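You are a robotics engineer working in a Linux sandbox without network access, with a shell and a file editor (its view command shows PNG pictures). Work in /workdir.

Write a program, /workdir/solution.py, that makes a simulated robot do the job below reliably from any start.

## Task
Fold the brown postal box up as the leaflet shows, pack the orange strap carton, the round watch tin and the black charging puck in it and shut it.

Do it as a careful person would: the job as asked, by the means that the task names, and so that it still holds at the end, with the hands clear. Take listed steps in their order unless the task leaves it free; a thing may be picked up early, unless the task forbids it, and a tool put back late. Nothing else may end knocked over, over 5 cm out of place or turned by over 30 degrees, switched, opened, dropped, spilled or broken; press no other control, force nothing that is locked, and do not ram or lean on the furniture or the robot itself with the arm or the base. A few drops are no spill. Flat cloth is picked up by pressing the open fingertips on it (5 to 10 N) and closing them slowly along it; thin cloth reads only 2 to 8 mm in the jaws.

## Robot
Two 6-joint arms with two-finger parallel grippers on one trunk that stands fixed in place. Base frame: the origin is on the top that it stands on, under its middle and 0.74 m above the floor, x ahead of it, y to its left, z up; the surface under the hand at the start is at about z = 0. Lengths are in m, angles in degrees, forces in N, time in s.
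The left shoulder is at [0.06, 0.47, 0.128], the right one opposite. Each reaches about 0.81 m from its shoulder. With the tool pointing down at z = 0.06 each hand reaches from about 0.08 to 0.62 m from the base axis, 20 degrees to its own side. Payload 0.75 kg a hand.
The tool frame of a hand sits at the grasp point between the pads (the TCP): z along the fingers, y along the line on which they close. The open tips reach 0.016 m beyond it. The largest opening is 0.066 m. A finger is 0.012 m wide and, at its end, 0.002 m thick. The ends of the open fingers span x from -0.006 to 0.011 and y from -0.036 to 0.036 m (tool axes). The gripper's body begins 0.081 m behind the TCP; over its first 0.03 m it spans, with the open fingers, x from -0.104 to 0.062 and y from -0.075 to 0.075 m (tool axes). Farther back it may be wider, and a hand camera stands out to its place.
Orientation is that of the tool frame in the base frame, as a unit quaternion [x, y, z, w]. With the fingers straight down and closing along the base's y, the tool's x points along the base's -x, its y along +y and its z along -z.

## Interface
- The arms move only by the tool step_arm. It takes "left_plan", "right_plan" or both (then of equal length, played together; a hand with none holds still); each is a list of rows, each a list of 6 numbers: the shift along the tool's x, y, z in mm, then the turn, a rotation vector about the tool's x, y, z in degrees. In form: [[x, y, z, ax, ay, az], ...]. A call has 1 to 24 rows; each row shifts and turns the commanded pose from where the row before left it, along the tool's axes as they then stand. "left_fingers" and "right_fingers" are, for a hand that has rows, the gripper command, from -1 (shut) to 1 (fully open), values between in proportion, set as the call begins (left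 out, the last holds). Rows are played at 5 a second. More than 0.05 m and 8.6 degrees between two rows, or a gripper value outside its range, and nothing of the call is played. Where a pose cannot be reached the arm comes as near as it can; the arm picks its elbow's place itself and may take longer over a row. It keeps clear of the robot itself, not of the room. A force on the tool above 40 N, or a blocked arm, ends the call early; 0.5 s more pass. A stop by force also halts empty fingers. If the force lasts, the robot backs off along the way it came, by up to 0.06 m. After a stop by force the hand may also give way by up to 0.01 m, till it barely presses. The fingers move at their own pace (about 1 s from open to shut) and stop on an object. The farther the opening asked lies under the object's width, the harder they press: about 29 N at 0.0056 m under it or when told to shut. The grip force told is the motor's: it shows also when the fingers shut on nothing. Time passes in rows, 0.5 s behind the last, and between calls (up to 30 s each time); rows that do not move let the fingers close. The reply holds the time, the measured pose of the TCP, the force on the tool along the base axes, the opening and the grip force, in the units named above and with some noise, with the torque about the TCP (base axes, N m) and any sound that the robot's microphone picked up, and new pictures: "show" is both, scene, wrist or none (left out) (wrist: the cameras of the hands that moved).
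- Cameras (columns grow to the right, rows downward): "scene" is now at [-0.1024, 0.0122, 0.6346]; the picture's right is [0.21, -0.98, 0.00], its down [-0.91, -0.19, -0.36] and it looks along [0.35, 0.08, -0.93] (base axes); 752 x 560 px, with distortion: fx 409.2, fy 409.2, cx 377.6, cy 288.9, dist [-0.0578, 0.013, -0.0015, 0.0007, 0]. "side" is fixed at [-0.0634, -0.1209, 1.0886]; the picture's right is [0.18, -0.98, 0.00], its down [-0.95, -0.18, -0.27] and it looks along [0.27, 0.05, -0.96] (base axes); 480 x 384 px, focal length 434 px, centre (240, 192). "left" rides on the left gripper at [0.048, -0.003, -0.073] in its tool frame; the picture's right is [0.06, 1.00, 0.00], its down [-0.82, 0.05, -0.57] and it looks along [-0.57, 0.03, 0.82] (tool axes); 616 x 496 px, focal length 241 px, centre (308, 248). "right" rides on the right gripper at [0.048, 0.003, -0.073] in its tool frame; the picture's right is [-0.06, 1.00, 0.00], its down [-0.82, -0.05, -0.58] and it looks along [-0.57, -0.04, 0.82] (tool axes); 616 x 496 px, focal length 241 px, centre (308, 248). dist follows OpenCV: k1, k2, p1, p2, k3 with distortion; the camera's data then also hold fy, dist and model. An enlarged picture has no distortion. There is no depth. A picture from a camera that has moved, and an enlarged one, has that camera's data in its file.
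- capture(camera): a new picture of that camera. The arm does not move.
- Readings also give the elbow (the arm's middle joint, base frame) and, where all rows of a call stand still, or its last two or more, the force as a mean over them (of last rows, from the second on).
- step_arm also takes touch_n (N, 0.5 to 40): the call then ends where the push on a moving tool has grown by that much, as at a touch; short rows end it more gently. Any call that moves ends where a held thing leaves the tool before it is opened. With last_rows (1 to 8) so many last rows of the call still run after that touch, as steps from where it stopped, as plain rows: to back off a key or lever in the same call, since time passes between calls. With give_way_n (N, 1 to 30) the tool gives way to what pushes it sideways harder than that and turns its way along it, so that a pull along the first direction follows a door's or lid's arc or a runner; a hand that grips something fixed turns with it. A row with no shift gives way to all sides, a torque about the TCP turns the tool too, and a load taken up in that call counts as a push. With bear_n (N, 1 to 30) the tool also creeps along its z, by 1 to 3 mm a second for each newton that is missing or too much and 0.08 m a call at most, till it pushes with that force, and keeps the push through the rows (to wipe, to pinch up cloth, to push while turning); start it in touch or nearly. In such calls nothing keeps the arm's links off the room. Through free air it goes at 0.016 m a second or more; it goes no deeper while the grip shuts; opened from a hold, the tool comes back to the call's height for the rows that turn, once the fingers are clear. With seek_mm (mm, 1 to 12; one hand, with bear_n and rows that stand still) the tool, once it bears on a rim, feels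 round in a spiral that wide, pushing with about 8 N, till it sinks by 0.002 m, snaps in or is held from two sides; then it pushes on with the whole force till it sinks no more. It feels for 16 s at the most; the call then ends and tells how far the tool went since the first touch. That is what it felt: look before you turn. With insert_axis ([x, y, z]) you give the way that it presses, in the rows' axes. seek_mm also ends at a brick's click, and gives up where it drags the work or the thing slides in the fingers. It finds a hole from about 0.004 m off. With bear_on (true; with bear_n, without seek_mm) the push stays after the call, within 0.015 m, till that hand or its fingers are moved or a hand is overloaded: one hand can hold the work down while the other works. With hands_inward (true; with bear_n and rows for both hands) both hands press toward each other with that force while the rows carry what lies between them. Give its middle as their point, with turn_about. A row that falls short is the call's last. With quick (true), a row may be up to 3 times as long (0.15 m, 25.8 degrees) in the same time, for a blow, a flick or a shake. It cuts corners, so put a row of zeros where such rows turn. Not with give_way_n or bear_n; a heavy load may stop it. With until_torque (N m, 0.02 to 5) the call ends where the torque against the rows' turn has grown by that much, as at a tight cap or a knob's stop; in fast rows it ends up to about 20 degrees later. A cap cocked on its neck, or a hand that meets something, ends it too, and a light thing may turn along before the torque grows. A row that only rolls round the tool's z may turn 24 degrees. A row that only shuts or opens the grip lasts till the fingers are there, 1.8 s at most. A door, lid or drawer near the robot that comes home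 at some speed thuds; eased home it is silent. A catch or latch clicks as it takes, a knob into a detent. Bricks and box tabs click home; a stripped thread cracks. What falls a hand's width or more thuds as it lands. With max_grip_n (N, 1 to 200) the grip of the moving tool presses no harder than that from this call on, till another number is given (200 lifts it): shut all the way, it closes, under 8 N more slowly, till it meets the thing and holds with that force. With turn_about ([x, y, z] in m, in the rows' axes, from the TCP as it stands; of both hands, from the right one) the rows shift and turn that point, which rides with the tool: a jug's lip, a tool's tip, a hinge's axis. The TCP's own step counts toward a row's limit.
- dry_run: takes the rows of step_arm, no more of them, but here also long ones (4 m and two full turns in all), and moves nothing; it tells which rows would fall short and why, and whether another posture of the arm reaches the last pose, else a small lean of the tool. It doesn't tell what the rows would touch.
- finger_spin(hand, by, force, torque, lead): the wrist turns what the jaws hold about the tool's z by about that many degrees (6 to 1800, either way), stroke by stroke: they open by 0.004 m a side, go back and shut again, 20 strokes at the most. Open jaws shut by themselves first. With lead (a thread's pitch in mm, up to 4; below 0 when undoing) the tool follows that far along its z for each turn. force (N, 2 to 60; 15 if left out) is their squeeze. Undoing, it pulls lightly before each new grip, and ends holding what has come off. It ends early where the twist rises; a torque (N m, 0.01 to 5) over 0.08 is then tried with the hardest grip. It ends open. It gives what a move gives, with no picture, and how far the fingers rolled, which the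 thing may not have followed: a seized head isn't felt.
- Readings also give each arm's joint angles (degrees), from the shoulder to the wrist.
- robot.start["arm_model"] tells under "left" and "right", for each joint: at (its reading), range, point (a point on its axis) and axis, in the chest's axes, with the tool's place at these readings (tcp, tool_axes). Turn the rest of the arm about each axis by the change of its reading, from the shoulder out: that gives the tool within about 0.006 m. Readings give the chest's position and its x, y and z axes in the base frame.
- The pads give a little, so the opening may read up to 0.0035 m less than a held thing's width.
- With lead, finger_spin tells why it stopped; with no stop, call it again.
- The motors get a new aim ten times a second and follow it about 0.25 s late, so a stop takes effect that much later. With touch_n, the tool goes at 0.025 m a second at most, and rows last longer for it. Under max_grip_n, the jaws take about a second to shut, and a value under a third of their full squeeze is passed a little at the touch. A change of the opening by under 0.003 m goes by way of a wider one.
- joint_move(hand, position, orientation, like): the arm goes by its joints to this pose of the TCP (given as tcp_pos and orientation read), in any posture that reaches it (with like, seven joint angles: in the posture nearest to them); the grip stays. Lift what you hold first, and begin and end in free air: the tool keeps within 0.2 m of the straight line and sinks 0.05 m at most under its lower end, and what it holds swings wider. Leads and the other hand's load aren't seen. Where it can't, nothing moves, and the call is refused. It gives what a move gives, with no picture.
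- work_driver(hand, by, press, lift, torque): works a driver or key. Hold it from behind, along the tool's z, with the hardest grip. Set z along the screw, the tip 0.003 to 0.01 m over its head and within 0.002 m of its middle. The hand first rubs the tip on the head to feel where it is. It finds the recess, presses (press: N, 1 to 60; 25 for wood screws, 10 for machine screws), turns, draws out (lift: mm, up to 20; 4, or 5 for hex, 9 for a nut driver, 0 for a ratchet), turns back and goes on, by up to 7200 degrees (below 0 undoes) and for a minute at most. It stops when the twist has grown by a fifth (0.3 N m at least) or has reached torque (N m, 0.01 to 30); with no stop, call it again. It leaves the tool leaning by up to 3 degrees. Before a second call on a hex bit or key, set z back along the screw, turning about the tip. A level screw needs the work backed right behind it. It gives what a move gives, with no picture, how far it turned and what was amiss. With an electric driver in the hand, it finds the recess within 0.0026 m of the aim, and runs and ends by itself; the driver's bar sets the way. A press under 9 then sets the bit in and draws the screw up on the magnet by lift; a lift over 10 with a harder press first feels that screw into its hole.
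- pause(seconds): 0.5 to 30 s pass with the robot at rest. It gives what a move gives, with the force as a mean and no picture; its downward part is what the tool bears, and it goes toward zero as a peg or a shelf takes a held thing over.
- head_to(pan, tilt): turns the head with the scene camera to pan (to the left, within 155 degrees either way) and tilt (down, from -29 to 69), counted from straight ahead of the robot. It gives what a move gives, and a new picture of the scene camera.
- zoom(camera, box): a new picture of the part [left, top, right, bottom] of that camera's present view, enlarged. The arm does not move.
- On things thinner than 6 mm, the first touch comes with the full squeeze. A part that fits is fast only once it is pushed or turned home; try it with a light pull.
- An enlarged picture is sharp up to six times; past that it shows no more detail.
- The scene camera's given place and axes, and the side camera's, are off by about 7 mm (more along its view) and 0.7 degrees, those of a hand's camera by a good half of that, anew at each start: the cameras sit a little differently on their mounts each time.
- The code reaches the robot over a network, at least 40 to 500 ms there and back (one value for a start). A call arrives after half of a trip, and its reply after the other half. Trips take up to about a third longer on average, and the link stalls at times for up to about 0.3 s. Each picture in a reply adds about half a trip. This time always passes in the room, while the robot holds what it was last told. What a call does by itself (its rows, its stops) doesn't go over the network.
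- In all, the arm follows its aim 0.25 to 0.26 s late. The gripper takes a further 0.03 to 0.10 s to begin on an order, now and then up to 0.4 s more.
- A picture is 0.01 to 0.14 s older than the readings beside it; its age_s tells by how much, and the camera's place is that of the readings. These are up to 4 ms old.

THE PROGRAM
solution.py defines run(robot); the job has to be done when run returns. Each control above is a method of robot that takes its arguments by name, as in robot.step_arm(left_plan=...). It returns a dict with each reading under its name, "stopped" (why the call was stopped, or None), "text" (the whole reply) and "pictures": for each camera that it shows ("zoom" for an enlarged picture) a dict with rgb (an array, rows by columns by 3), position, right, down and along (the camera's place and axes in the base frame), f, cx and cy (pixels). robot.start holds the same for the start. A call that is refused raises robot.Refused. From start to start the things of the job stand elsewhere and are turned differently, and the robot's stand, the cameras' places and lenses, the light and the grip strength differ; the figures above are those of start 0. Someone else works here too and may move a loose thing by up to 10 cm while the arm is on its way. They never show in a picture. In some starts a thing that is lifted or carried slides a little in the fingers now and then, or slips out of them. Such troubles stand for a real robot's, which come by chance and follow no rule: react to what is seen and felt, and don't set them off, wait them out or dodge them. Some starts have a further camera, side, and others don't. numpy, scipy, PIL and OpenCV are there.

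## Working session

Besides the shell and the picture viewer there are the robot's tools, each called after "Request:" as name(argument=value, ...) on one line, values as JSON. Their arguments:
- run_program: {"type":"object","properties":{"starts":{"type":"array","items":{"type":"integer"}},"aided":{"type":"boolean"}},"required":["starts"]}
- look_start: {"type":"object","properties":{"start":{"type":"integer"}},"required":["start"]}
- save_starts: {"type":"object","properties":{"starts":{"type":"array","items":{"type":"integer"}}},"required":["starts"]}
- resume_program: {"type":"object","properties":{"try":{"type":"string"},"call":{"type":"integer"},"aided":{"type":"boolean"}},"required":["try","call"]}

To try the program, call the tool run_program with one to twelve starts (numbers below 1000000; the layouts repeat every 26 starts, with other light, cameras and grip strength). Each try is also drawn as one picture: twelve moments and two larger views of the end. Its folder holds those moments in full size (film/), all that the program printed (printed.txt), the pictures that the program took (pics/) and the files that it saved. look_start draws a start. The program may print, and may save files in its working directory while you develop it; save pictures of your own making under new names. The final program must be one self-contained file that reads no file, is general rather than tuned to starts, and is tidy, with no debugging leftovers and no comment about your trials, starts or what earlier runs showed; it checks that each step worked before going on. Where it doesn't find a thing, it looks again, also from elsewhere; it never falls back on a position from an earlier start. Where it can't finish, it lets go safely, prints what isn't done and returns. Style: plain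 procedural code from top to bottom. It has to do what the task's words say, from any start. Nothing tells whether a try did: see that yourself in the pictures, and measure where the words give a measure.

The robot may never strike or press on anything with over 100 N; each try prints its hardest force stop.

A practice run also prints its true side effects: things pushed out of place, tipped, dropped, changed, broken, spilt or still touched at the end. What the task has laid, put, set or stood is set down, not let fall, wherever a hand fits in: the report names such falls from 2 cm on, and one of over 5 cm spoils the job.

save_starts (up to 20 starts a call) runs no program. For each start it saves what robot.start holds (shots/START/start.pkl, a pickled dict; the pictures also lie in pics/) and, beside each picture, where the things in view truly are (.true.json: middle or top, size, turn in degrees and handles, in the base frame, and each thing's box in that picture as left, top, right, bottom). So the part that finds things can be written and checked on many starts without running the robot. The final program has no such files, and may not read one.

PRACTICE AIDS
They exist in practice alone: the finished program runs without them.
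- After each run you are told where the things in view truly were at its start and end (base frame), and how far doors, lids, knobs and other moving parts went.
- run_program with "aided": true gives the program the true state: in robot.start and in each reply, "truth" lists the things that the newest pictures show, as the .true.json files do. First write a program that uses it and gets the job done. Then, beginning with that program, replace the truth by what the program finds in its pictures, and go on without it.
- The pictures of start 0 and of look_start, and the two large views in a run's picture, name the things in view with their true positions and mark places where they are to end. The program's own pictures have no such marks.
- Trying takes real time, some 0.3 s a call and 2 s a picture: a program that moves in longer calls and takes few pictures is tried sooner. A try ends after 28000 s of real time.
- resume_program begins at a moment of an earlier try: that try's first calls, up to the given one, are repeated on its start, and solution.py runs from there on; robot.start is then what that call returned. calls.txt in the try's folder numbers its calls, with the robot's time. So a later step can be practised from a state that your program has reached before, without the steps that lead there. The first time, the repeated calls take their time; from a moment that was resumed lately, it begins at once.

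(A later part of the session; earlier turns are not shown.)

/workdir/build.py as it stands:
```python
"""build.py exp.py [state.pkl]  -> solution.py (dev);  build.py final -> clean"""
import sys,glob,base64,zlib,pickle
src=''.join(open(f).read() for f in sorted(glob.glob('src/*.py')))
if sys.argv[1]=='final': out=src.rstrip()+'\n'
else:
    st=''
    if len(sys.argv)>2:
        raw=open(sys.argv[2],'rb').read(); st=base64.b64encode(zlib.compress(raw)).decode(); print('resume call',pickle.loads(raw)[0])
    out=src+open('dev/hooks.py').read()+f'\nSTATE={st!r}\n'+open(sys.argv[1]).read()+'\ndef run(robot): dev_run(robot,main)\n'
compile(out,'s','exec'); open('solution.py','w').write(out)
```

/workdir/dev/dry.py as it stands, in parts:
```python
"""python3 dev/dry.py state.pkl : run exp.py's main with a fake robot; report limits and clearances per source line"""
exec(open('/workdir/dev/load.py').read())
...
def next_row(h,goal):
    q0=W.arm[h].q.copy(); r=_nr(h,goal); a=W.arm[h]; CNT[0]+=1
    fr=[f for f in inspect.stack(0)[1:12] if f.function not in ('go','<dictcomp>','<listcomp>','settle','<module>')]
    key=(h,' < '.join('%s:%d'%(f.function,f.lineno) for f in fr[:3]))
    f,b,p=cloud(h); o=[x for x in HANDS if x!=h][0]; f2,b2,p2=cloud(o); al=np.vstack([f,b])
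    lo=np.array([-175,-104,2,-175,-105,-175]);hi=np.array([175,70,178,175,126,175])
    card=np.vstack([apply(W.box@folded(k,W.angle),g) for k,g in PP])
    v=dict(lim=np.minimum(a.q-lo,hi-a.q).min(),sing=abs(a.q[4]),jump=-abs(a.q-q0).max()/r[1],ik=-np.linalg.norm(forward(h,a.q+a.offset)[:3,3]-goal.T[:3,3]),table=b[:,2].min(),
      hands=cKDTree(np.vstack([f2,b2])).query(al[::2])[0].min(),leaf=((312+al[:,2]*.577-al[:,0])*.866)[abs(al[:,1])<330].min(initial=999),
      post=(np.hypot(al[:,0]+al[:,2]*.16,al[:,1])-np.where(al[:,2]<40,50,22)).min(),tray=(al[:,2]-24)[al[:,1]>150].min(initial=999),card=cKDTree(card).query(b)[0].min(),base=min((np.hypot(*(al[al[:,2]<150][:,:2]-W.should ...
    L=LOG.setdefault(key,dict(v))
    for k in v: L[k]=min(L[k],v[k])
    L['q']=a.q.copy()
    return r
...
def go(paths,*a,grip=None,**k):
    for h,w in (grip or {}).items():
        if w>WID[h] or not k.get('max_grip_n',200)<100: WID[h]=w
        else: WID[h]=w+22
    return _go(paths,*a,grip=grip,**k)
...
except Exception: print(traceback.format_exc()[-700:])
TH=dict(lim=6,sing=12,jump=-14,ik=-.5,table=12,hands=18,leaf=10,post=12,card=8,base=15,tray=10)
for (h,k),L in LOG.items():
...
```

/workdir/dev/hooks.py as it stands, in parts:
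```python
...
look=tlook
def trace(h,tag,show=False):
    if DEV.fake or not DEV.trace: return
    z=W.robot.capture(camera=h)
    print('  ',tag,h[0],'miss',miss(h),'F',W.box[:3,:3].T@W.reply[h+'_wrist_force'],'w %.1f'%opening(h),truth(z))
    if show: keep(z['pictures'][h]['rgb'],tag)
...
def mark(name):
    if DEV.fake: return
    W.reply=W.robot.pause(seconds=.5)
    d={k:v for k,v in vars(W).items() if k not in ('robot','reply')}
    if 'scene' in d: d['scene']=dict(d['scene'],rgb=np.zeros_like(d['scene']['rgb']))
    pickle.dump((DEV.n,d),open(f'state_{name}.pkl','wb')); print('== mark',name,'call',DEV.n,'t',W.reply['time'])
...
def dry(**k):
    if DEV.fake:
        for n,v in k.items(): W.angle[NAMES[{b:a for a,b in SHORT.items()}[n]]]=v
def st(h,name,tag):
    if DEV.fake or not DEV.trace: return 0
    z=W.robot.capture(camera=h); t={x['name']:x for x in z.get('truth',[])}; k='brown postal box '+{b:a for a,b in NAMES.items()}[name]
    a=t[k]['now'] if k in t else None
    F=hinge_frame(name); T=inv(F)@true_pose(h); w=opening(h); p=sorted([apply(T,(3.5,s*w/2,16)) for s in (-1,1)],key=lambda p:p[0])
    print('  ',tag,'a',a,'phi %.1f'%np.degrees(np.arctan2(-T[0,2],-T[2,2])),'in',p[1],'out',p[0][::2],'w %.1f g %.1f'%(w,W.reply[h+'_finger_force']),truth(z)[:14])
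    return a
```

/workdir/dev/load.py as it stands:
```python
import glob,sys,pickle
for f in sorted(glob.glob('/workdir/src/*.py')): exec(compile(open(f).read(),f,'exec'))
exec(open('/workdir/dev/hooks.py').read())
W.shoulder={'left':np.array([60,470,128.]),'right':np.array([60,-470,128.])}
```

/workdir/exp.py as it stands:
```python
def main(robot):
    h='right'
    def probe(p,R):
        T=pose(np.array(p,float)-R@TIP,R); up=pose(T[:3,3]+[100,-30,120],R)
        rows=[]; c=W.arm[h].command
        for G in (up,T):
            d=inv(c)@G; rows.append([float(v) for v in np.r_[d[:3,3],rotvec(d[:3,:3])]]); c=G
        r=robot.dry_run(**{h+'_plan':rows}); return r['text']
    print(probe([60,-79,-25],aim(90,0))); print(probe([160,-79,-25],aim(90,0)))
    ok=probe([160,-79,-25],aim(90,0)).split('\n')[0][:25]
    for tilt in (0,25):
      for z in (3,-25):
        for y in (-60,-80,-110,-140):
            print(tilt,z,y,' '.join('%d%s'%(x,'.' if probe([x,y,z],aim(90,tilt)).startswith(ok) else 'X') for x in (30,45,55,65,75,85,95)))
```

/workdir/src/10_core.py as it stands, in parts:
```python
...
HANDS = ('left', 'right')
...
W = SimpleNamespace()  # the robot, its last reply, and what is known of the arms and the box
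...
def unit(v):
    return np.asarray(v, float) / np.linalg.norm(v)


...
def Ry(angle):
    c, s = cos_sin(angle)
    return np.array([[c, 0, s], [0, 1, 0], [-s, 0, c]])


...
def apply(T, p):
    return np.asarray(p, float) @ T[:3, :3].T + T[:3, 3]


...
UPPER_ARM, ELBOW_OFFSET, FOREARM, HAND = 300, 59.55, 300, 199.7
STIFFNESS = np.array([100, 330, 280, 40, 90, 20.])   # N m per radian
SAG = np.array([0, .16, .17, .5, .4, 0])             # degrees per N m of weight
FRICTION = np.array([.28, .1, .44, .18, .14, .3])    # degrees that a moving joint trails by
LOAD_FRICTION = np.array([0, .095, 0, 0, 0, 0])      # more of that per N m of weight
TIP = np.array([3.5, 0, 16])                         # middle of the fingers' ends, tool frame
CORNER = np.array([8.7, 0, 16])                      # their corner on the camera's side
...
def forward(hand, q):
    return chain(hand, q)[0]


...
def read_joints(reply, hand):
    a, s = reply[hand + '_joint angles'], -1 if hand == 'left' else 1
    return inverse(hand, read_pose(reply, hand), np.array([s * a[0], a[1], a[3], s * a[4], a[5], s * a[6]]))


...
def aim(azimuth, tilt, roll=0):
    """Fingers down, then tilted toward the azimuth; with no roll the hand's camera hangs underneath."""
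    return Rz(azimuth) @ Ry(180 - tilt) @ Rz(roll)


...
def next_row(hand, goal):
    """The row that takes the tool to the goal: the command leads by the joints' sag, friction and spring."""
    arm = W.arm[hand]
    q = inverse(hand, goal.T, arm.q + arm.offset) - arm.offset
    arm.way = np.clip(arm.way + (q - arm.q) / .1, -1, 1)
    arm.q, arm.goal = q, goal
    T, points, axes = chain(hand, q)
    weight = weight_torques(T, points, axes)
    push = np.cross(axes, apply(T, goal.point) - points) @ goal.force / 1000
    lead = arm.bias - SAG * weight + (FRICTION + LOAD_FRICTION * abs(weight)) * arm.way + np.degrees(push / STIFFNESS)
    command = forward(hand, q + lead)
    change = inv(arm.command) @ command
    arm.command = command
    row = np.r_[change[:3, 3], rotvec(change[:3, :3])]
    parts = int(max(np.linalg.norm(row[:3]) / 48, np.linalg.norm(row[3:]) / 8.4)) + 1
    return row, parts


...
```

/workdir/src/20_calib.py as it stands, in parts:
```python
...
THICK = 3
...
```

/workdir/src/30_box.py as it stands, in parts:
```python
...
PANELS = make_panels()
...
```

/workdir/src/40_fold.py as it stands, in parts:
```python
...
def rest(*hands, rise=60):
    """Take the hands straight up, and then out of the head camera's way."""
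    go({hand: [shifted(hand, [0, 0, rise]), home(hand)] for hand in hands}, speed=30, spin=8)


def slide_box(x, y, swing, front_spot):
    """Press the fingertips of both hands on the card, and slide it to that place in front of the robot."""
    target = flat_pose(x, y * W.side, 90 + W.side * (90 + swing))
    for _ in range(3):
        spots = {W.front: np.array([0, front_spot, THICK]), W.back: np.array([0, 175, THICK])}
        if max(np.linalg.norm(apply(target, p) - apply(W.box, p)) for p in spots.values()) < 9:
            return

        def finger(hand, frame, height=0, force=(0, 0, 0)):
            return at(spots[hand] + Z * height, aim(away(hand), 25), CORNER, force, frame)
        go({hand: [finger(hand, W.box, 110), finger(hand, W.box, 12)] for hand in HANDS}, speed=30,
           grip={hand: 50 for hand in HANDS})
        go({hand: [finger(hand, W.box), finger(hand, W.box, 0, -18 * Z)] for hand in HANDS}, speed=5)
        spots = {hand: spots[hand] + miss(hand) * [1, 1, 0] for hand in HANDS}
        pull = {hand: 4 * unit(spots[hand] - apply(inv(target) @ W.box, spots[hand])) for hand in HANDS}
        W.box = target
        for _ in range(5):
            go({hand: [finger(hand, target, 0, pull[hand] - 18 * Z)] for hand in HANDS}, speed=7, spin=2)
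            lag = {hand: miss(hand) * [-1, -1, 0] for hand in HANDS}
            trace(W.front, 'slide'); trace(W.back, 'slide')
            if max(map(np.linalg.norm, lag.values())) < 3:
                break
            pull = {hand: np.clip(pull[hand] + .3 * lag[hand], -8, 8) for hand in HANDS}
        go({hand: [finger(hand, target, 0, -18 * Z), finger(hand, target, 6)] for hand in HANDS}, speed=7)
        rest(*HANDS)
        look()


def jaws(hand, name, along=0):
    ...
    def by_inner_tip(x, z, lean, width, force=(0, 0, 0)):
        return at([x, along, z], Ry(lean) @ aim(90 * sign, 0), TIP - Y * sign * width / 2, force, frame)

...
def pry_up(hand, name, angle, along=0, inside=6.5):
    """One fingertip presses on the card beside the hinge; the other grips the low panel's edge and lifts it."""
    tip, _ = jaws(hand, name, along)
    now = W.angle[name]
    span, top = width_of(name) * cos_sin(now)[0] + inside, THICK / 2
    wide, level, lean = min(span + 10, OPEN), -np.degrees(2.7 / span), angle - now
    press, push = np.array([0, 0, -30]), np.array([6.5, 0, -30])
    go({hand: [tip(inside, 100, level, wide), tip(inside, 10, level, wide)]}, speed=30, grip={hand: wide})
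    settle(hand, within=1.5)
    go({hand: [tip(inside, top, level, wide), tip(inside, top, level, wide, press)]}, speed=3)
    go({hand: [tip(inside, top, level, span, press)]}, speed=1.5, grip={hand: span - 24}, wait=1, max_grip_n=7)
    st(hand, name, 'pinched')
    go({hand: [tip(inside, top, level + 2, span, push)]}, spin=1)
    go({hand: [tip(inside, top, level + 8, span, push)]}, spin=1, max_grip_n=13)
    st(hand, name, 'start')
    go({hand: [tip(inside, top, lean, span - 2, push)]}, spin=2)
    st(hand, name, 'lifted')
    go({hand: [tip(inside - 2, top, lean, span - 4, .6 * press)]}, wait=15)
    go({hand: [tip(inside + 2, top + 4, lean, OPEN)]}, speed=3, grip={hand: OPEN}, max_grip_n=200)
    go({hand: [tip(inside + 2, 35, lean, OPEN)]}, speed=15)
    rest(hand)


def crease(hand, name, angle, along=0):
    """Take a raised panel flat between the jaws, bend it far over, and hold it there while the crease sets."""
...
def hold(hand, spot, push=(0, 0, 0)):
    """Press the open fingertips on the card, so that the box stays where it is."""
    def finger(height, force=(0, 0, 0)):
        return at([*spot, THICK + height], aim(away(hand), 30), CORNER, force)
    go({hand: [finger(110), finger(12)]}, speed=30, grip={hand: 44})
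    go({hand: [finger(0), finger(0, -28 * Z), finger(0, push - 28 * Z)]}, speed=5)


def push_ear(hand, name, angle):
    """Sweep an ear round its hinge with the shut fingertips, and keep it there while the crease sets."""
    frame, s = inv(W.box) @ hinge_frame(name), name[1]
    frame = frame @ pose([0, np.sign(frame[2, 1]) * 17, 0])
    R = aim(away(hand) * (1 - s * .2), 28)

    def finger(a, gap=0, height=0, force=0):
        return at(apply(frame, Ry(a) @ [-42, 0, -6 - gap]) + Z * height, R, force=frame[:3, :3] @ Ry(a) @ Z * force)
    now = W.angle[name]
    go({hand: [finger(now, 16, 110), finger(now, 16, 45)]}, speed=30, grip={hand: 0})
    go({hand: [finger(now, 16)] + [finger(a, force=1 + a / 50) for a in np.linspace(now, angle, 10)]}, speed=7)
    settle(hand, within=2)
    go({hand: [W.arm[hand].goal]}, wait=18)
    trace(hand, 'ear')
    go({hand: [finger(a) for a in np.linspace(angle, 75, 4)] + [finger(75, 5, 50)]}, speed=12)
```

Request:
resume_program(try="009_start0", call=25, aided=false)

```text
start 0: the program ran to its end; ended at 42 s after 115 calls; force stops 0; side effects: none; picture: runs/024_start0/film.png
truly, at the start (base frame, m): brown postal box middle [0.195, -0.045, 0.002], turned 164.0 degrees; orange strap carton middle [0.11, 0.253, 0.013], turned 111.0 degrees; brown postal box inside top [0.195, -0.047, 0.003], turned 164.0 degrees; round watch tin middle [0.038, 0.229, 0.014], turned 108.0 degrees; black charging puck middle [0.179, 0.275, 0.013], turned 108.0 degrees; brown postal box left lid wing middle [0.239, -0.254, 0.002], turned to 0.0 degrees (shut 90.0, open 0.0); goods tray middle [0.11, 0.253, 0.006], turned 108.0 degrees; brown postal box lid flap middle [0.12, -0.307, 0.002], turned to 0.0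 degrees (shut 90.0, open 0.0); brown postal box left back ear middle [0.275, -0.167, 0.002], turned to 0.0 degrees (shut 90.0, open 0.0); brown postal box inner wall middle [0.236, 0.099, 0.002], turned to 0.0 degrees (shut 90.0, open 0.0); brown postal box lid middle [0.144, -0.224, 0.002], turned to 0.0 degrees (shut 90.0, open 0.0); brown postal box wall top middle [0.229, 0.073, 0.002], turned to -0.0 degrees (shut 90.0, open 0.0); brown postal box front wall middle [0.221, 0.047, 0.002], turned to -0.0 degrees (shut 90.0, open 0.0); brown postal box left front ear middle [0.328, 0.018, 0.002], turned to -0.0 degrees (shut 90.0, open 0.0); brown postal box right front ear middle [0.116, 0.079, 0.002], turned to -0.0 degrees (shut 90.0, open 0.0); postal box leaflet middle [0.464, -0.016, 0.133], turned -83.0 degrees
truly, at the end (base frame, m): brown postal box middle [0.195, -0.045, 0.002], turned 164.0 degrees; orange strap carton middle [0.11, 0.253, 0.013], turned 111.0 degrees; brown postal box inside top [0.195, -0.047, 0.003], turned 164.0 degrees; round watch tin middle [0.038, 0.229, 0.014], turned 108.0 degrees; black charging puck middle [0.179, 0.275, 0.013], turned 108.0 degrees; brown postal box left lid wing middle [0.239, -0.254, 0.002], turned to 0.0 degrees (shut 90.0, open 0.0); brown postal box lid flap middle [0.12, -0.307, 0.002], turned to 0.0 degrees (shut 90.0, open 0.0); goods tray middle [0.11, 0.253, 0.006], turned 108.0 degrees; brown postal box lid middle [0.144, -0.224, 0.002], turned to 0.0 degrees (shut 90.0, open 0.0); brown postal box left back ear middle [0.275, -0.167, 0.002], turned to 0.0 degrees (shut 90.0, open 0.0); brown postal box back wall middle [0.169, -0.137, 0.002], turned to -0.0 degrees (shut 90.0, open 0.0);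 brown postal box right lid wing middle [0.047, -0.199, 0.002], turned to 0.0 degrees (shut 90.0, open 0.0); brown postal box inner wall middle [0.236, 0.099, 0.002], turned to 0.0 degrees (shut 90.0, open 0.0); brown postal box left side middle [0.301, -0.075, 0.002], turned to 0.0 degrees (shut 90.0, open 0.0); brown postal box wall top middle [0.229, 0.073, 0.002], turned to -0.0 degrees (shut 90.0, open 0.0); brown postal box right back ear middle [0.063, -0.106, 0.002], turned to 0.0 degrees (shut 90.0, open 0.0)
truly, parts that move: brown postal box left lid wing turns from 90 (shut) to 0 (open) degrees: 0 at the start, 0 to 0 on the way, 0 at the end; brown postal box lid flap turns from 90 (shut) to 0 (open) degrees: 0 at the start, 0 to 0 on the way, 0 at the end; brown postal box left back ear turns from 90 (shut) to 0 (open) degrees: 0 at the start, 0 to 0 on the way, 0 at the end; brown postal box inner wall turns from 90 (shut) to 0 (open) degrees: 0 at the start, 0 to 0 on the way, 0 at the end; brown postal box lid turns from 90 (shut) to 0 (open) degrees: 0 at the start, 0 to 0 on the way, 0 at the end; brown postal box wall top turns from 90 (shut) to 0 (open) degrees: -0 at the start, -0 to -0 on the way, -0 at the end; brown postal box front wall turns from 90 (shut) to 0 (open) degrees: -0 at the start, -0 to -0 on the way, -0 at the end; brown postal box left front ear turns from 90 (shut) to 0 (open) degrees: -0 at the start, -0 to -0 on the way, -0 at the end
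right hand would fall short: row 2 (row 2: the arm would meet the robot's body; short by 0.012 m and 0.0 degrees; no clear posture reaches the last pose from here; it does with the tool turned by [0.0, 15.0, 0.0] degrees about the base axes)
every row is in reach
0 3 -60 30X 45X 55X 65X 75X 85X 95.
0 3 -80 30X 45. 55. 65. 75. 85. 95.
0 3 -110 30X 45. 55. 65. 75. 85. 95.
0 3 -140 30. 45. 55. 65. 75. 85. 95.
0 -25 -60 30X 45X 55X 65X 75X 85X 95X
0 -25 -80 30X 45X 55X 65X 75. 85. 95.
0 -25 -110 30X 45X 55. 65. 75. 85. 95.
0 -25 -140 30. 45. 55. 65. 75. 85. 95.
25 3 -60 30. 45. 55. 65. 75. 85. 95.
25 3 -80 30. 45. 55. 65. 75. 85. 95.
25 3 -110 30. 45. 55. 65. 75. 85. 95.
25 3 -140 30. 45. 55. 65. 75. 85. 95.
25 -25 -60 30. 45. 55. 65. 75. 85. 95.
25 -25 -80 30. 45. 55. 65. 75. 85. 95.
25 -25 -110 30. 45. 55. 65. 75. 85. 95.
25 -25 -140 30. 45. 55. 65. 75. 85. 95.
```

```bash
cd /workdir
python3 - <<'E'
s=open('src/10_core.py').read()
s=s.replace("[100, 330, 280, 40, 90, 20.]","[100, 260, 222, 40, 90, 20.]")
s=s.replace("""    lead = arm.bias - SAG * weight + (FRICTION + LOAD_FRICTION * abs(weight)) * arm.way + np.degrees(push / STIFFNESS)
""","""    free = np.clip(1 + goal.force[2] / 15, 0, 1)
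    lead = free * (arm.bias + (FRICTION + LOAD_FRICTION * abs(weight)) * arm.way) - SAG * weight + np.degrees(push / STIFFNESS)
""")
open('src/10_core.py','w').write(s)
s=open('src/40_fold.py').read()
s=s.replace("Ry(lean) @ aim(90 * sign, 0), TIP - Y * sign * width / 2","Ry(lean) @ aim(90 * sign, 18), CORNER - Y * sign * width / 2")
s=s.replace("spin=1, max_grip_n=13","spin=1, max_grip_n=12")
s=s.replace("np.array([0, 175, THICK])","np.array([0, 230, THICK])").replace("            trace(W.front, 'slide'); trace(W.back, 'slide')\n","").replace("for _ in range(5):\n            go({hand: [finger(hand, target","for _ in range(3):\n            go({hand: [finger(hand, target").replace("4 * unit(spots","6 * unit(spots").replace("-8, 8)","-11, 11)").replace("+ .3 * lag","+ .35 * lag")
s=s.replace("np.sign(frame[2, 1]) * 17","np.sign(frame[2, 1]) * 7")
open('src/40_fold.py','w').write(s)
s=open('dev/hooks.py').read()
s=s.replace("p=sorted([apply(T,(3.5,s*w/2,16))","p=sorted([apply(T,(8.7,s*w/2,16))").replace("np.degrees(np.arctan2(-T[0,2],-T[2,2])),'in'","np.degrees(np.arctan2(-T[0,2],-T[2,2])),'Fz',W.reply[h+'_wrist_force'][2],'in'")
open('dev/hooks.py','w').write(s)
s=open('dev/dry.py').read()
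s=s.replace("post=(np.hypot(al[:,0]+al[:,2]*.16,al[:,1])-np.where(al[:,2]<40,50,22)).min()","post=(np.hypot(al[:,0]+al[:,2]*.16,al[:,1])-np.where(al[:,2]<40,50,22)).min(),trunk=np.maximum(np.maximum(b[:,0]-75,abs(b[:,1])-50),b[:,2]+goal.force[2]-85).min()").replace("base=15,","base=15,trunk=5,")
open('dev/dry.py','w').write(s)
E
sed -i "s/(1,179,-5,'R')/(1,188,-5,'R')/; s/slide_box(x,-72,sw,-90)/slide_box(x,-72,sw,-145)/; s/-15\*(s>0)/0/; s/-28\*(s>0)/-20*(s>0)/" exp.py; python3 dev/dry.py runs/009_start0/state_cal.pkl && python3 build.py exp.py runs/009_start0/state_cal.pkl
```

```text
Traceback (most recent call last):
  File "/workdir/dev/dry.py", line 59, in <module>
    try: main(W.robot)
         ~~~~^^^^^^^^^
  File "exp", line 9, in main
    ax=[np.linspace(a,b,max(2,int((b-a)/g)+1)) for a,b in (x,y,z)]; P=np.stack(np.meshgrid(*ax,indexing='ij'),-1); m=np.ones(P.shape[:3],bool); m[1:-1,1:-1,1:-1]=False; return P[m]
          ^^^^^^^^^^^^^^^^^^^^^^^^^^^^^
  File "exp", line 8, in probe
    def boxpts(x,y,z,g=8):
              ^^^^^^^^^^^^
AttributeError: 'Fake' object has no attribute 'dry_run'

time 0
resume call 25
```

```bash
cd /workdir && cat > exp.py <<'E'
def main(robot):
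    for h in HANDS: W.arm[h].bias[:]=0
    W.angle={k:0. for k in PANELS if k!='floor'}; W.side=1; W.front,W.back=HANDS
    look('start',False)
    h=W.back
    for s,x,sw,k in ((-1,135,0,'L'),(1,188,-5,'R')):
        slide_box(x,-72,sw,-145)
        for _ in range(3):
            pry_up(h,('side',s),50); dry(**{k:24}); look('pry',False)
            if W.angle['side',s]>20: break
        crease(h,('side',s),138,-20*(s>0)); dry(**{k:82}); look('crease')
    mark('sides')
    hold(W.back,(0,40))
    for s in (-1,1): push_ear(W.front,('front ear',s),140)
    rest(*HANDS); dry(Lf=84,Rf=84); look('ears')
    mark('ears')
E
python3 dev/dry.py runs/009_start0/state_cal.pkl && python3 build.py exp.py runs/009_start0/state_cal.pkl
```

```text
r slide_box:24 < main:7 {'base': 9} [48, -32, 164, 29, 33, -64]
r slide_box:26 < main:7 {'base': 6} [48, -29, 165, 33, 29, -69]
r slide_box:31 < main:7 {'base': 6} [40, -23, 162, 36, 28, -75]
r slide_box:36 < main:7 {'base': 6} [40, -25, 162, 34, 30, -72]
r pry_up:64 < main:9 {'trunk': -5} [90, 13, 118, -10, 31, 12]
r pry_up:65 < main:9 {'trunk': -5} [89, 13, 118, -10, 31, 11]
r pry_up:67 < main:9 {'trunk': -5} [88, 13, 118, -5, 31, 7]
r pry_up:68 < main:9 {'trunk': -5} [84, 13, 118, 8, 31, -6]
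r pry_up:70 < main:9 {'trunk': -2} [61, 25, 113, 60, 64, -54]
r crease:86 < main:11 {'post': 4} [103, 7, 125, -46, 37, 49]
r crease:92 < main:11 {'jump': -19} [56, 22, 122, 66, 59, -65]
l push_ear:117 < main:14 {'leaf': 5} [-74, 24, 101, -31, 34, 61]
time 203.79999999999998
resume call 25
```

```bash
cd /workdir && sed -i "s/np.array(\[0, 230, THICK\])/np.array([0, 215, THICK])/; s/aim(away(hand), 25), CORNER, force, frame/aim(away(hand), 18), CORNER, force, frame/; s/aim(90 \* sign, 18), CORNER/aim(90 * sign, 22), CORNER/; s/finger(now, 16/finger(now, 13/g" src/40_fold.py && sed -i "s/(1,188,-5,'R')/(1,183,-4,'R')/; s/-20\*(s>0)/-28*(s>0)/" exp.py && python3 dev/dry.py runs/009_start0/state_cal.pkl && python3 build.py exp.py runs/009_start0/state_cal.pkl
```

```text
r pry_up:64 < main:9 {'trunk': 5} [90, 12, 122, -12, 25, 14]
r pry_up:65 < main:9 {'trunk': 5} [90, 11, 122, -12, 25, 13]
r crease:86 < main:11 {'post': 11} [104, 5, 128, -47, 37, 50]
r crease:92 < main:11 {'jump': -19} [56, 21, 124, 65, 59, -66]
time 203.00000000000003
resume call 25
```

Request:
resume_program(try="009_start0", call=25, aided=true)

```text
start 0: the program ran to its end; ended at 401 s after 214 calls; force stops 0; side effects: none; picture: runs/025_start0/film.png
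truly, at the start (base frame, m): brown postal box middle [0.195, -0.045, 0.002], turned 164.0 degrees; orange strap carton middle [0.11, 0.253, 0.013], turned 111.0 degrees; brown postal box inside top [0.195, -0.047, 0.003], turned 164.0 degrees; round watch tin middle [0.038, 0.229, 0.014], turned 108.0 degrees; black charging puck middle [0.179, 0.275, 0.013], turned 108.0 degrees; brown postal box left lid wing middle [0.239, -0.254, 0.002], turned to 0.0 degrees (shut 90.0, open 0.0); goods tray middle [0.11, 0.253, 0.006], turned 108.0 degrees; brown postal box lid flap middle [0.12, -0.307, 0.002], turned to 0.0 degrees (shut 90.0, open 0.0); brown postal box left back ear middle [0.275, -0.167, 0.002], turned to 0.0 degrees (shut 90.0, open 0.0); brown postal box inner wall middle [0.236, 0.099, 0.002], turned to 0.0 degrees (shut 90.0, open 0.0); brown postal box lid middle [0.144, -0.224, 0.002], turned to 0.0 degrees (shut 90.0, open 0.0); brown postal box wall top middle [0.229, 0.073, 0.002], turned to -0.0 degrees (shut 90.0, open 0.0); brown postal box front wall middle [0.221, 0.047, 0.002], turned to -0.0 degrees (shut 90.0, open 0.0); brown postal box left front ear middle [0.328, 0.018, 0.002], turned to -0.0 degrees (shut 90.0, open 0.0); brown postal box right front ear middle [0.116, 0.079, 0.002], turned to -0.0 degrees (shut 90.0, open 0.0); postal box leaflet middle [0.464, -0.016, 0.133], turned -83.0 degrees
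truly, at the end (base frame, m): brown postal box middle [0.187, -0.086, 0.002], turned 176.0 degrees; orange strap carton middle [0.11, 0.253, 0.013], turned 111.0 degrees; brown postal box inside top [0.187, -0.087, 0.003], turned 176.0 degrees; round watch tin middle [0.038, 0.229, 0.014], turned 108.0 degrees; black charging puck middle [0.179, 0.275, 0.013], turned 108.0 degrees; brown postal box lid flap middle [0.167, -0.357, 0.002], turned to 0.3 degrees (shut 90.0, open 0.0); brown postal box left lid wing middle [0.273, -0.282, 0.002], turned to 0.2 degrees (shut 90.0, open 0.0); brown postal box lid middle [0.174, -0.271, 0.002], turned to 0.0 degrees (shut 90.0, open 0.0); goods tray middle [0.11, 0.253, 0.006], turned 108.0 degrees; brown postal box left back ear middle [0.29, -0.189, 0.002], turned to 0.5 degrees (shut 90.0, open 0.0); brown postal box right lid wing middle [0.073, -0.267, 0.002], turned to 0.2 degrees (shut 90.0, open 0.0); brown postal box back wall middle [0.18, -0.181, 0.002], turned to 0.0 degrees (shut 90.0, open 0.0); brown postal box right back ear middle [0.07, -0.173, 0.002], turned to 0.0 degrees (shut 90.0, open 0.0); brown postal box left side middle [0.297, -0.094, 0.002], turned to 0.3 degrees (shut 90.0, open 0.0); brown postal box inner wall middle [0.198, 0.064, 0.002], turned to 0.2 degrees (shut 90.0, open 0.0); brown postal box wall top middle [0.196, 0.037, 0.002], turned to 1.3 degrees (shut 90.0, open 0.0)
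truly, parts that move: brown postal box left lid wing turns from 90 (shut) to 0 (open) degrees: 0 at the start, 0 to 0.2 on the way, 0.2 at the end; brown postal box lid flap turns from 90 (shut) to 0 (open) degrees: 0 at the start, 0 to 0.3 on the way, 0.3 at the end; brown postal box left back ear turns from 90 (shut) to 0 (open) degrees: 0 at the start, 0 to 0.5 on the way, 0.5 at the end; brown postal box inner wall turns from 90 (shut) to 0 (open) degrees: 0 at the start, 0 to 0.5 on the way, 0.2 at the end; brown postal box lid turns from 90 (shut) to 0 (open) degrees: 0 at the start, -0.1 to 0.1 on the way, 0 at the end; brown postal box wall top turns from 90 (shut) to 0 (open) degrees: -0 at the start, -0.3 to 1.3 on the way, 1.3 at the end; brown postal box front wall turns from 90 (shut) to 0 (open) degrees: -0 at the start, -0.2 to 0.3 on the way, -0.2 at the end; brown postal box left front ear turns from 90 (shut) to 0 (open) degrees: -0 at the start, -0 to 0.2 on the way, -0 at the end
3 1.  1.8] out [-47.4   5.9] w 51.8 g 10.7 dbox 0,0,-0 L=
   lifted a 0.2 phi 46.6 Fz 24.2 in [3.7 1.6 2.1] out [-15.7  22.4] w 28.1 g 0.1 dbox -1,-1,-0 
LOOK pry 131.7 box 144,-67,178 moved -2,-1,-0  
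   pinched a 0.2 phi -1.9 Fz 27.7 in [4.9 0.9 1.8] out [-58.8  -0.5] w 63.7 g 5.5 dbox -0,1,-0 
   start a 7.0 phi 4.9 Fz 30.9 in [5.2 0.9 1.7] out [-47.3   5.6] w 52.6 g 10.5 dbox -0,1,-0 L
   lifted a 0.9 phi 47.5 Fz 21.7 in [4.7 1.5 2.2] out [-14.2  22.5] w 27.7 g 0.1 dbox -1,-0,-0 
LOOK pry 162.8 box 146,-67,178 moved -2,-0,-0  
   astride a 0.8 phi -19.7 Fz 13.7 in [-35.8   3.8   8.7] out [-57.1   0.8] w 22.7 g 0.0 dbox 0,0,-0 
   shut a 0.0 phi -19.5 Fz -4.0 in [-9.   7.7  6.7] out [-9.   6.7] w 0.0 g 22.6 dbox 12,1,1 
   over a 0.0 phi 47.8 Fz 3.6 in [8.1 8.7 5.7] out [8.1 5.7] w 0.0 g 22.8 dbox 12,1,1 
LOOK crease 190.6 box 134,-68,179 moved 12,1,1  
LOOK  208.1 box 180,-71,176 moved 3,-1,0  
   pinched a 0.0 phi -2.9 Fz -3.2 in [ 1.3  5.5 11.7] out [-41.4   9.7] w 42.8 g 0.0 dbox 0,0,-0 
   start a 0.0 phi 4.7 Fz -5.0 in [ 5.1  4.1 12.5] out [-26.1  15.1] w 31.3 g 0.0 dbox 0,0,-0 
   lifted a 0.0 phi 46.8 Fz 2.1 in [14.6 10.8 24. ] out [-7.4 46.2] w 31.3 g 0.1 dbox 0,0,-0 
LOOK pry 241.5 box 180,-71,176 moved 0,0,-0  
   pinched a 0.0 phi -2.8 Fz 2.0 in [ 2.3 18.8 45.7] out [-42.6  43.3] w 45.0 g 0.0 dbox 0,0,-0 
   start a 0.0 phi 5.0 Fz -1.7 in [ 4.4 17.8 43.3] out [-25.4  45.4] w 29.9 g 0.1 dbox 0,0,-0 
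   lifted a 0.0 phi 47.9 Fz 0.8 in [14.4 22.2 51.4] out [-6.7 72.3] w 29.9 g 0.2 dbox 0,0,-0 
LOOK pry 276.4 box 180,-71,176 moved 0,0,-0  
   pinched a 0.0 phi -3.1 Fz 3.2 in [-0.2 19.4 46. ] out [-39.   43.7] w 38.9 g 0.0 dbox 0,0,-0 
   start a 0.0 phi 4.6 Fz -2.4 in [ 5.  16.  42.7] out [-24.8  44.7] w 29.9 g 0.1 dbox 0,0,-0 
   lifted a 0.0 phi 47.8 Fz 1.9 in [14.8 21.6 51.7] out [-6.3 72.6] w 29.9 g 0.0 dbox 0,0,-0 
LOOK pry 312.1 box 180,-71,176 moved 0,0,-0  
   astride a 0.0 phi -21.3 Fz 3.8 in [-35.    0.6  61.4] out [-54.8  53.8] w 21.2 g 0.0 dbox 0,0,-0 
   shut a 0.0 phi -21.2 Fz -3.8 in [-5.6 -1.7 68.9] out [-5.6 68.9] w 0.0 g 21.5 dbox 0,0,-0 
   over a 0.0 phi 50.9 Fz 1.4 in [12.   2.1 71.4] out [12.  71.4] w 0.0 g 21.2 dbox 0,0,-0 
LOOK crease 345.0 box 180,-71,176 moved 0,0,-0  
== mark sides call 216 t 346.6
   ear l miss [ 1.   0.  -0.8] F [-4.5  7.5 -1.6] w 0.0 dbox -2,6,-0 
   ear l miss [-1.5  1.5  0.9] F [ 0.9 -7.   1. ] w 0.0 dbox -3,13,-0 T=1
LOOK ears 399.0 box 182,-84,176 moved -3,13,-0  
== mark ears call 239 t 400.7
```

```bash
cd /workdir && head -12 runs/025_start0/printed.txt | cut -c1-150; cat > dev/t4.py <<'E'
exec(open('/workdir/dev/load.py').read())
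run=sys.argv[1]; n,d=pickle.load(open('runs/009_start0/state_cal.pkl','rb')); vars(W).update(d)
L=pickle.load(open(f'runs/{run}/log.pkl','rb'))
np.set_printoptions(precision=1,suppress=True,linewidth=200)
for e in L:
    if not int(sys.argv[3])<=e['n']<=int(sys.argv[4]): continue
    h=sys.argv[2]; a=e['arm'][h]; r=e['r']; k=h+" joints allow a turn about the tool's z of"
    if k not in r: continue
    q=read_joints(r,h); T=forward(h,q+a['offset']); g=a['goal']
    extra=[l for l in r['text'].split('\n') if not l.startswith(('left','right','time','chest','head'))]
    print(e['n'],apply(g.T,g.point).round(),g.force.round(),'miss',apply(T,g.point)-apply(g.T,g.point),'F',r[h+'_wrist_force'],r[k],extra)
E
python3 dev/t4.py 025_start0 right 120 160
```

```text
LOOK start 31.4 box 189,-43,164 moved 0,0,-0  
LOOK  50.2 box 146,-67,176 moved -11,-5,-4  
LOOK  66.9 box 139,-68,178 moved -4,-4,-2  
   pinched a 0.1 phi -2.1 Fz 29.1 in [3.9 1.6 1.8] out [-58.   -0.4] w 61.9 g 5.4 dbox -1,1,-0 
   start a 6.7 phi 4.9 Fz 32.6 in [4.2 1.8 1.5] out [-47.5   5.5] w 51.8 g 10.6 dbox -1,1,-0 L
   lifted a 0.9 phi 47.8 Fz 23.9 in [3.5 2.3 2.3] out [-15.3  22.7] w 27.7 g 0.1 dbox -1,-0,-0 
LOOK pry 101.7 box 142,-68,178 moved -3,-0,-0  
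   pinched a 0.9 phi -2.0 Fz 28.2 in [4.4 0.6 1.9] out [-60.   -0.5] w 64.4 g 6.1 dbox 0,0,-0 
   start a 7.6 phi 5.0 Fz 31.3 in [4.3 1.  1.8] out [-47.4   5.9] w 51.8 g 10.7 dbox 0,0,-0 L=
   lifted a 0.2 phi 46.6 Fz 24.2 in [3.7 1.6 2.1] out [-15.7  22.4] w 28.1 g 0.1 dbox -1,-1,-0 
LOOK pry 131.7 box 144,-67,178 moved -2,-1,-0  
   pinched a 0.2 phi -1.9 Fz 27.7 in [4.9 0.9 1.8] out [-58.8  -0.5] w 63.7 g 5.5 dbox -0,1,-0 
123 [ 131. -283.   15.] [0. 0. 0.] miss [-4.7  2.5 -1.6] F [1.0, 0.6, 4.4] [180.0, -140.0] []
124 [ 131. -283.    3.] [  0.   0. -18.] miss [-4.6  3.  -0.4] F [-6.3, -5.5, 18.2] [70.0, -50.0] []
125 [ 164. -283.    3.] [  6.  -0. -18.] miss [-3.9  0.2 -0.2] F [-14.3, -8.1, 26.2] [160.0, -120.0] []
126 [ 164. -283.    3.] [  7.  -1. -18.] miss [-1.9  0.7 -0.3] F [-11.4, -8.4, 26.6] [160.0, -120.0] []
127 [ 164. -283.    3.] [  8.  -1. -18.] miss [-0.9  0.5 -0.3] F [-9.1, -5.8, 18.2] [160.0, -120.0] []
128 [ 164. -283.    9.] [0. 0. 0.] miss [-3.8  1.7 -2. ] F [1.3, -0.8, -5.1] [220.0, -130.0] []
129 [ 230. -400.  230.] [0. 0. 0.] miss [-9.   2.  -2.2] F [-4.4, -2.1, -5.1] [190.0, -150.0] []
134 [100. -66.  12.] [0. 0. 0.] miss [ 3.5  2.3 -0.6] F [-0.8, 1.1, 3.7] [0.0, -30.0] []
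135 [100. -66.  12.] [0. 0. 0.] miss [ 3.   2.9 -0.5] F [0.2, 5.1, -3.2] [0.0, -120.0] []
136 [100. -66.  12.] [0. 0. 0.] miss [2.4 5.1 2.3] F [0.6, 8.3, -3.8] [0.0, -120.0] []
137 [100. -66.  12.] [0. 0. 0.] miss [2.4 5.  2.3] F [0.3, 7.4, -2.7] [0.0, -120.0] []
138 [100. -66.  12.] [0. 0. 0.] miss [2.3 4.9 2.4] F [-0.6, 5.7, -3.5] [0.0, -120.0] []
139 [100. -66.   3.] [  0.   0. -30.] miss [ 2.3  4.9 10.9] F [0.6, 6.6, -2.8] [0.0, -120.0] []
140 [100. -66.   3.] [  0.   0. -30.] miss [ 0.9  5.4 10.5] F [-0.9, 4.9, -3.2] [160.0, -190.0] []
142 [100. -66.   3.] [  6.  -0. -30.] miss [12.2  3.8 10.8] F [-0.9, 5.7, -3.5] [170.0, -180.0] []
143 [100. -66.   3.] [  6.  -0. -30.] miss [10.3  3.4 10. ] F [-1.8, 3.8, -5.0] [180.0, -160.0] []
145 [100. -66.   3.] [  6.  -0. -30.] miss [16.2 10.5 15.1] F [-3.8, -5.9, 2.1] [230.0, -110.0] []
147 [ 98. -66.   3.] [  0.   0. -18.] miss [ 4.3 16.1 22.7] F [1.0, 0.6, -1.8] [230.0, -110.0] []
148 [102. -66.   7.] [0. 0. 0.] miss [-0.6 27.2 46.4] F [0.3, 0.0, -5.4] [230.0, -110.0] []
149 [102. -66.  36.] [0. 0. 0.] miss [-3.  26.  47.2] F [-0.5, 0.7, -4.9] [220.0, -120.0] []
150 [ 230. -400.  230.] [0. 0. 0.] miss [5.1 9.9 5. ] F [-0.4, 1.0, -5.0] [200.0, -140.0] []
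155 [100. -66.  12.] [0. 0. 0.] miss [-5.  26.6 48.2] F [0.9, 1.8, 3.8] [0.0, -130.0] []
156 [100. -66.  12.] [0. 0. 0.] miss [-2.5 23.6 41.2] F [-0.4, -1.7, 1.5] [160.0, -190.0] []
157 [100. -66.  12.] [0. 0. 0.] miss [-0.4 22.4 39. ] F [-0.8, -1.3, 2.2] [160.0, -190.0] []
158 [100. -66.  12.] [0. 0. 0.] miss [ 1.4 22.8 39. ] F [-1.2, -0.1, 1.9] [160.0, -190.0] []
159 [100. -66.  12.] [0. 0. 0.] miss [ 1.6 22.8 38.9] F [0.7, 0.4, 2.7] [160.0, -190.0] []
160 [100. -66.   3.] [  0.   0. -30.] miss [ 1.4 20.5 45.6] F [-1.8, 0.1, 1.9] [0.0, -180.0] []
```

```bash
cd /workdir && python3 dev/t4.py 025_start0 right 25 123 | cut -c1-125 | awk '{ if ($0 !~ /-30\.\]/) print }'; python3 - <<'E'
import pickle
L=pickle.load(open('/workdir/runs/025_start0/log.pkl','rb'))
for e in L:
    if e['n'] in (134,139,148): r=e['r']; print(e['n'],r['right_tcp_pos'],r['right_orientation'],r['right_joint angles'],r['right_width'],e['arm']['right']['offset'].round(1))
E
```

```text
30 [ 132. -250.   15.] [0. 0. 0.] miss [-0.8  0.5 -0.6] F [0.5, 0.2, 4.0] [180.0, -170.0] []
31 [ 132. -250.    3.] [  0.   0. -18.] miss [-2.3 -0.1 -0.4] F [-0.3, 2.3, 10.6] [140.0, -140.0] []
32 [ 133. -288.    3.] [  1.  -6. -18.] miss [-2.7  0.7 -0.6] F [-1.3, 3.7, 17.2] [10.0, -30.0] []
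33 [ 133. -288.    3.] [  2.  -6. -18.] miss [-2.9  0.3 -0.7] F [-3.6, 2.1, 21.3] [60.0, -30.0] []
34 [ 133. -288.    3.] [  3.  -6. -18.] miss [-2.8  0.3 -0.7] F [-0.7, 0.1, 24.2] [60.0, -30.0] []
35 [ 133. -288.    9.] [0. 0. 0.] miss [0.6 5.  0.9] F [-1.2, 0.5, -5.4] [210.0, -140.0] []
36 [ 230. -400.  230.] [0. 0. 0.] miss [-4.7  0.8  0.6] F [-3.3, -0.4, -4.9] [190.0, -150.0] []
41 [ 132. -282.   15.] [0. 0. 0.] miss [0.2 5.5 0.3] F [0.9, 0.3, 3.9] [200.0, -140.0] []
42 [ 132. -282.    3.] [  0.   0. -18.] miss [-1.1  3.2 -0.5] F [2.6, 3.0, 10.3] [60.0, -50.0] []
43 [ 134. -284.    3.] [  3.  -5. -18.] miss [-1.8  2.7 -0.5] F [-6.2, 1.2, 17.0] [70.0, -40.0] []
44 [ 134. -284.    3.] [  3.  -6. -18.] miss [-1.7  2.3 -0.4] F [-5.2, 3.8, 20.7] [70.0, -40.0] []
45 [ 134. -284.    3.] [  4.  -7. -18.] miss [-1.6  2.  -0.4] F [-6.3, 4.5, 18.9] [70.0, -40.0] []
46 [ 134. -284.    9.] [0. 0. 0.] miss [2.3 4.4 0.4] F [0.4, 0.1, -3.6] [190.0, -140.0] []
47 [ 230. -400.  230.] [0. 0. 0.] miss [-5.1  0.6  0.1] F [-3.8, -0.7, -4.3] [190.0, -150.0] []
52 [219. -71.  12.] [0. 0. 0.] miss [7.5 1.3 0.7] F [0.3, 1.7, 3.8] [210.0, -130.0] []
53 [219. -71.  12.] [0. 0. 0.] miss [ 2.4 -0.9 -1.5] F [5.0, 6.8, -2.3] [210.0, -130.0] []
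54 [219. -71.  12.] [0. 0. 0.] miss [1.  0.8 1.5] F [0.6, -0.9, -5.8] [210.0, -130.0] []
55 [219. -71.  12.] [0. 0. 0.] miss [0.6 0.3 1.4] F [1.8, 3.2, -3.5] [210.0, -130.0] []
56 [219. -71.  12.] [0. 0. 0.] miss [ 0.8  0.9 -0.1] F [-4.3, -7.3, 1.0] [210.0, -130.0] []
65 [221. -71.   3.] [  0.   0. -18.] miss [-4.1 -0.7 -6.8] F [-4.0, -1.1, 13.0] [110.0, -230.0] []
66 [217. -71.   7.] [0. 0. 0.] miss [ 6.2 -2.1 -2. ] F [-0.7, 2.1, -5.4] [110.0, -230.0] []
67 [217. -71.  37.] [0. 0. 0.] miss [ 6.2 -2.2 -1.6] F [1.0, 0.4, -6.5] [120.0, -220.0] []
68 [ 230. -400.  230.] [0. 0. 0.] miss [-8.7  3.1 -1.9] F [-3.1, -0.6, -5.0] [190.0, -150.0] []
73 [222. -71.  12.] [0. 0. 0.] miss [ 0.8 -0.2 -0.7] F [1.1, 0.0, 3.3] [220.0, -130.0] []
82 [224. -71.   3.] [  0.   0. -18.] miss [-5.7 -0.8 -6.6] F [-6.4, -1.6, 12.4] [110.0, -230.0] []
83 [220. -71.   7.] [0. 0. 0.] miss [ 4.6 -1.6 -1.6] F [-0.8, 1.4, -6.2] [120.0, -230.0] []
84 [220. -71.  36.] [0. 0. 0.] miss [ 5.6 -1.7 -2.9] F [-0.6, 0.0, -5.4] [120.0, -220.0] []
85 [ 230. -400.  230.] [0. 0. 0.] miss [-7.9  1.6 -3.4] F [-1.9, -0.1, -4.2] [190.0, -150.0] []
90 [224. -70.  12.] [0. 0. 0.] miss [ 0.5 -0.3 -1.7] F [0.4, 1.2, 3.8] [220.0, -130.0] []
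91 [224. -70.  12.] [0. 0. 0.] miss [-0.3  0.4  0.2] F [0.3, -0.6, -6.6] [220.0, -130.0] []
100 [226. -70.   3.] [  0.   0. -18.] miss [-5.4 -0.5 -6.8] F [-5.3, -1.6, 12.7] [110.0, -230.0] []
101 [222. -70.   7.] [0. 0. 0.] miss [ 4.5 -1.8 -0.1] F [-1.3, -0.6, -6.3] [120.0, -230.0] []
102 [222. -70.  36.] [0. 0. 0.] miss [ 5.7 -3.6 -0.2] F [-0.1, -0.1, -7.1] [120.0, -220.0] []
103 [ 230. -400.  230.] [0. 0. 0.] miss [-7.3  2.5 -0.9] F [-4.2, 0.1, -5.5] [190.0, -150.0] []
108 [286. -71.  30.] [0. 0. 0.] miss [0.9 0.4 1.2] F [1.8, 1.1, 3.1] [230.0, -110.0] []
109 [276. -71.   2.] [0. 0. 0.] miss [3.7 0.4 6.8] F [2.1, -3.7, 13.7] [230.0, -110.0] []
111 [238. -70.  17.] [ 0.  0. -6.] miss [ 4.  -3.1 -7.2] F [5.4, 5.2, -4.0] [230.0, -120.0] []
113 [218. -69.  14.] [ 0.  0. -6.] miss [ 4.6 -3.7 -5.2] F [0.7, 0.7, 3.8] [110.0, -240.0] []
114 [218. -69.  14.] [ 0.  0. -6.] miss [ 4.5 -4.1 -5.6] F [-0.1, 0.1, 3.6] [110.0, -240.0] []
116 [234. -70.  20.] [ 0.  0. -3.] miss [ 2.2 -2.5 -3.5] F [-4.3, -4.6, 1.5] [220.0, -120.0] []
117 [234. -70.  22.] [0. 0. 0.] miss [ 2.6 -0.3 -0.6] F [0.3, 0.5, -5.0] [220.0, -130.0] []
118 [ 230. -400.  230.] [0. 0. 0.] miss [-7.4  2.4 -1.1] F [-0.2, 1.9, -4.5] [190.0, -150.0] []
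123 [ 131. -283.   15.] [0. 0. 0.] miss [-4.7  2.5 -1.6] F [1.0, 0.6, 4.4] [180.0, -140.0] []
134 [0.0754, -0.0577, 0.0257] [-0.662, 0.724, 0.104, 0.16] [90.6, 11.2, 0.0, 120.7, -12.2, 27.5, 15.5] 0.0641 [ 0.2 -0.4  0.1  2.   0.2 -1.7]
139 [0.0741, -0.0557, 0.0288] [-0.664, 0.721, 0.111, 0.165] [90.6, 10.7, 0.0, 120.8, -12.1, 26.8, 15.0] 0.0641 [ 0.2 -0.4  0.1  2.   0.2 -1.7]
148 [0.0957, -0.0454, 0.0832] [-0.575, 0.679, 0.438, -0.124] [63.0, 17.7, 0.0, 113.0, 64.7, 62.9, -56.7] 0.0659 [ 0.2 -0.4  0.1  2.   0.2 -1.7]
```

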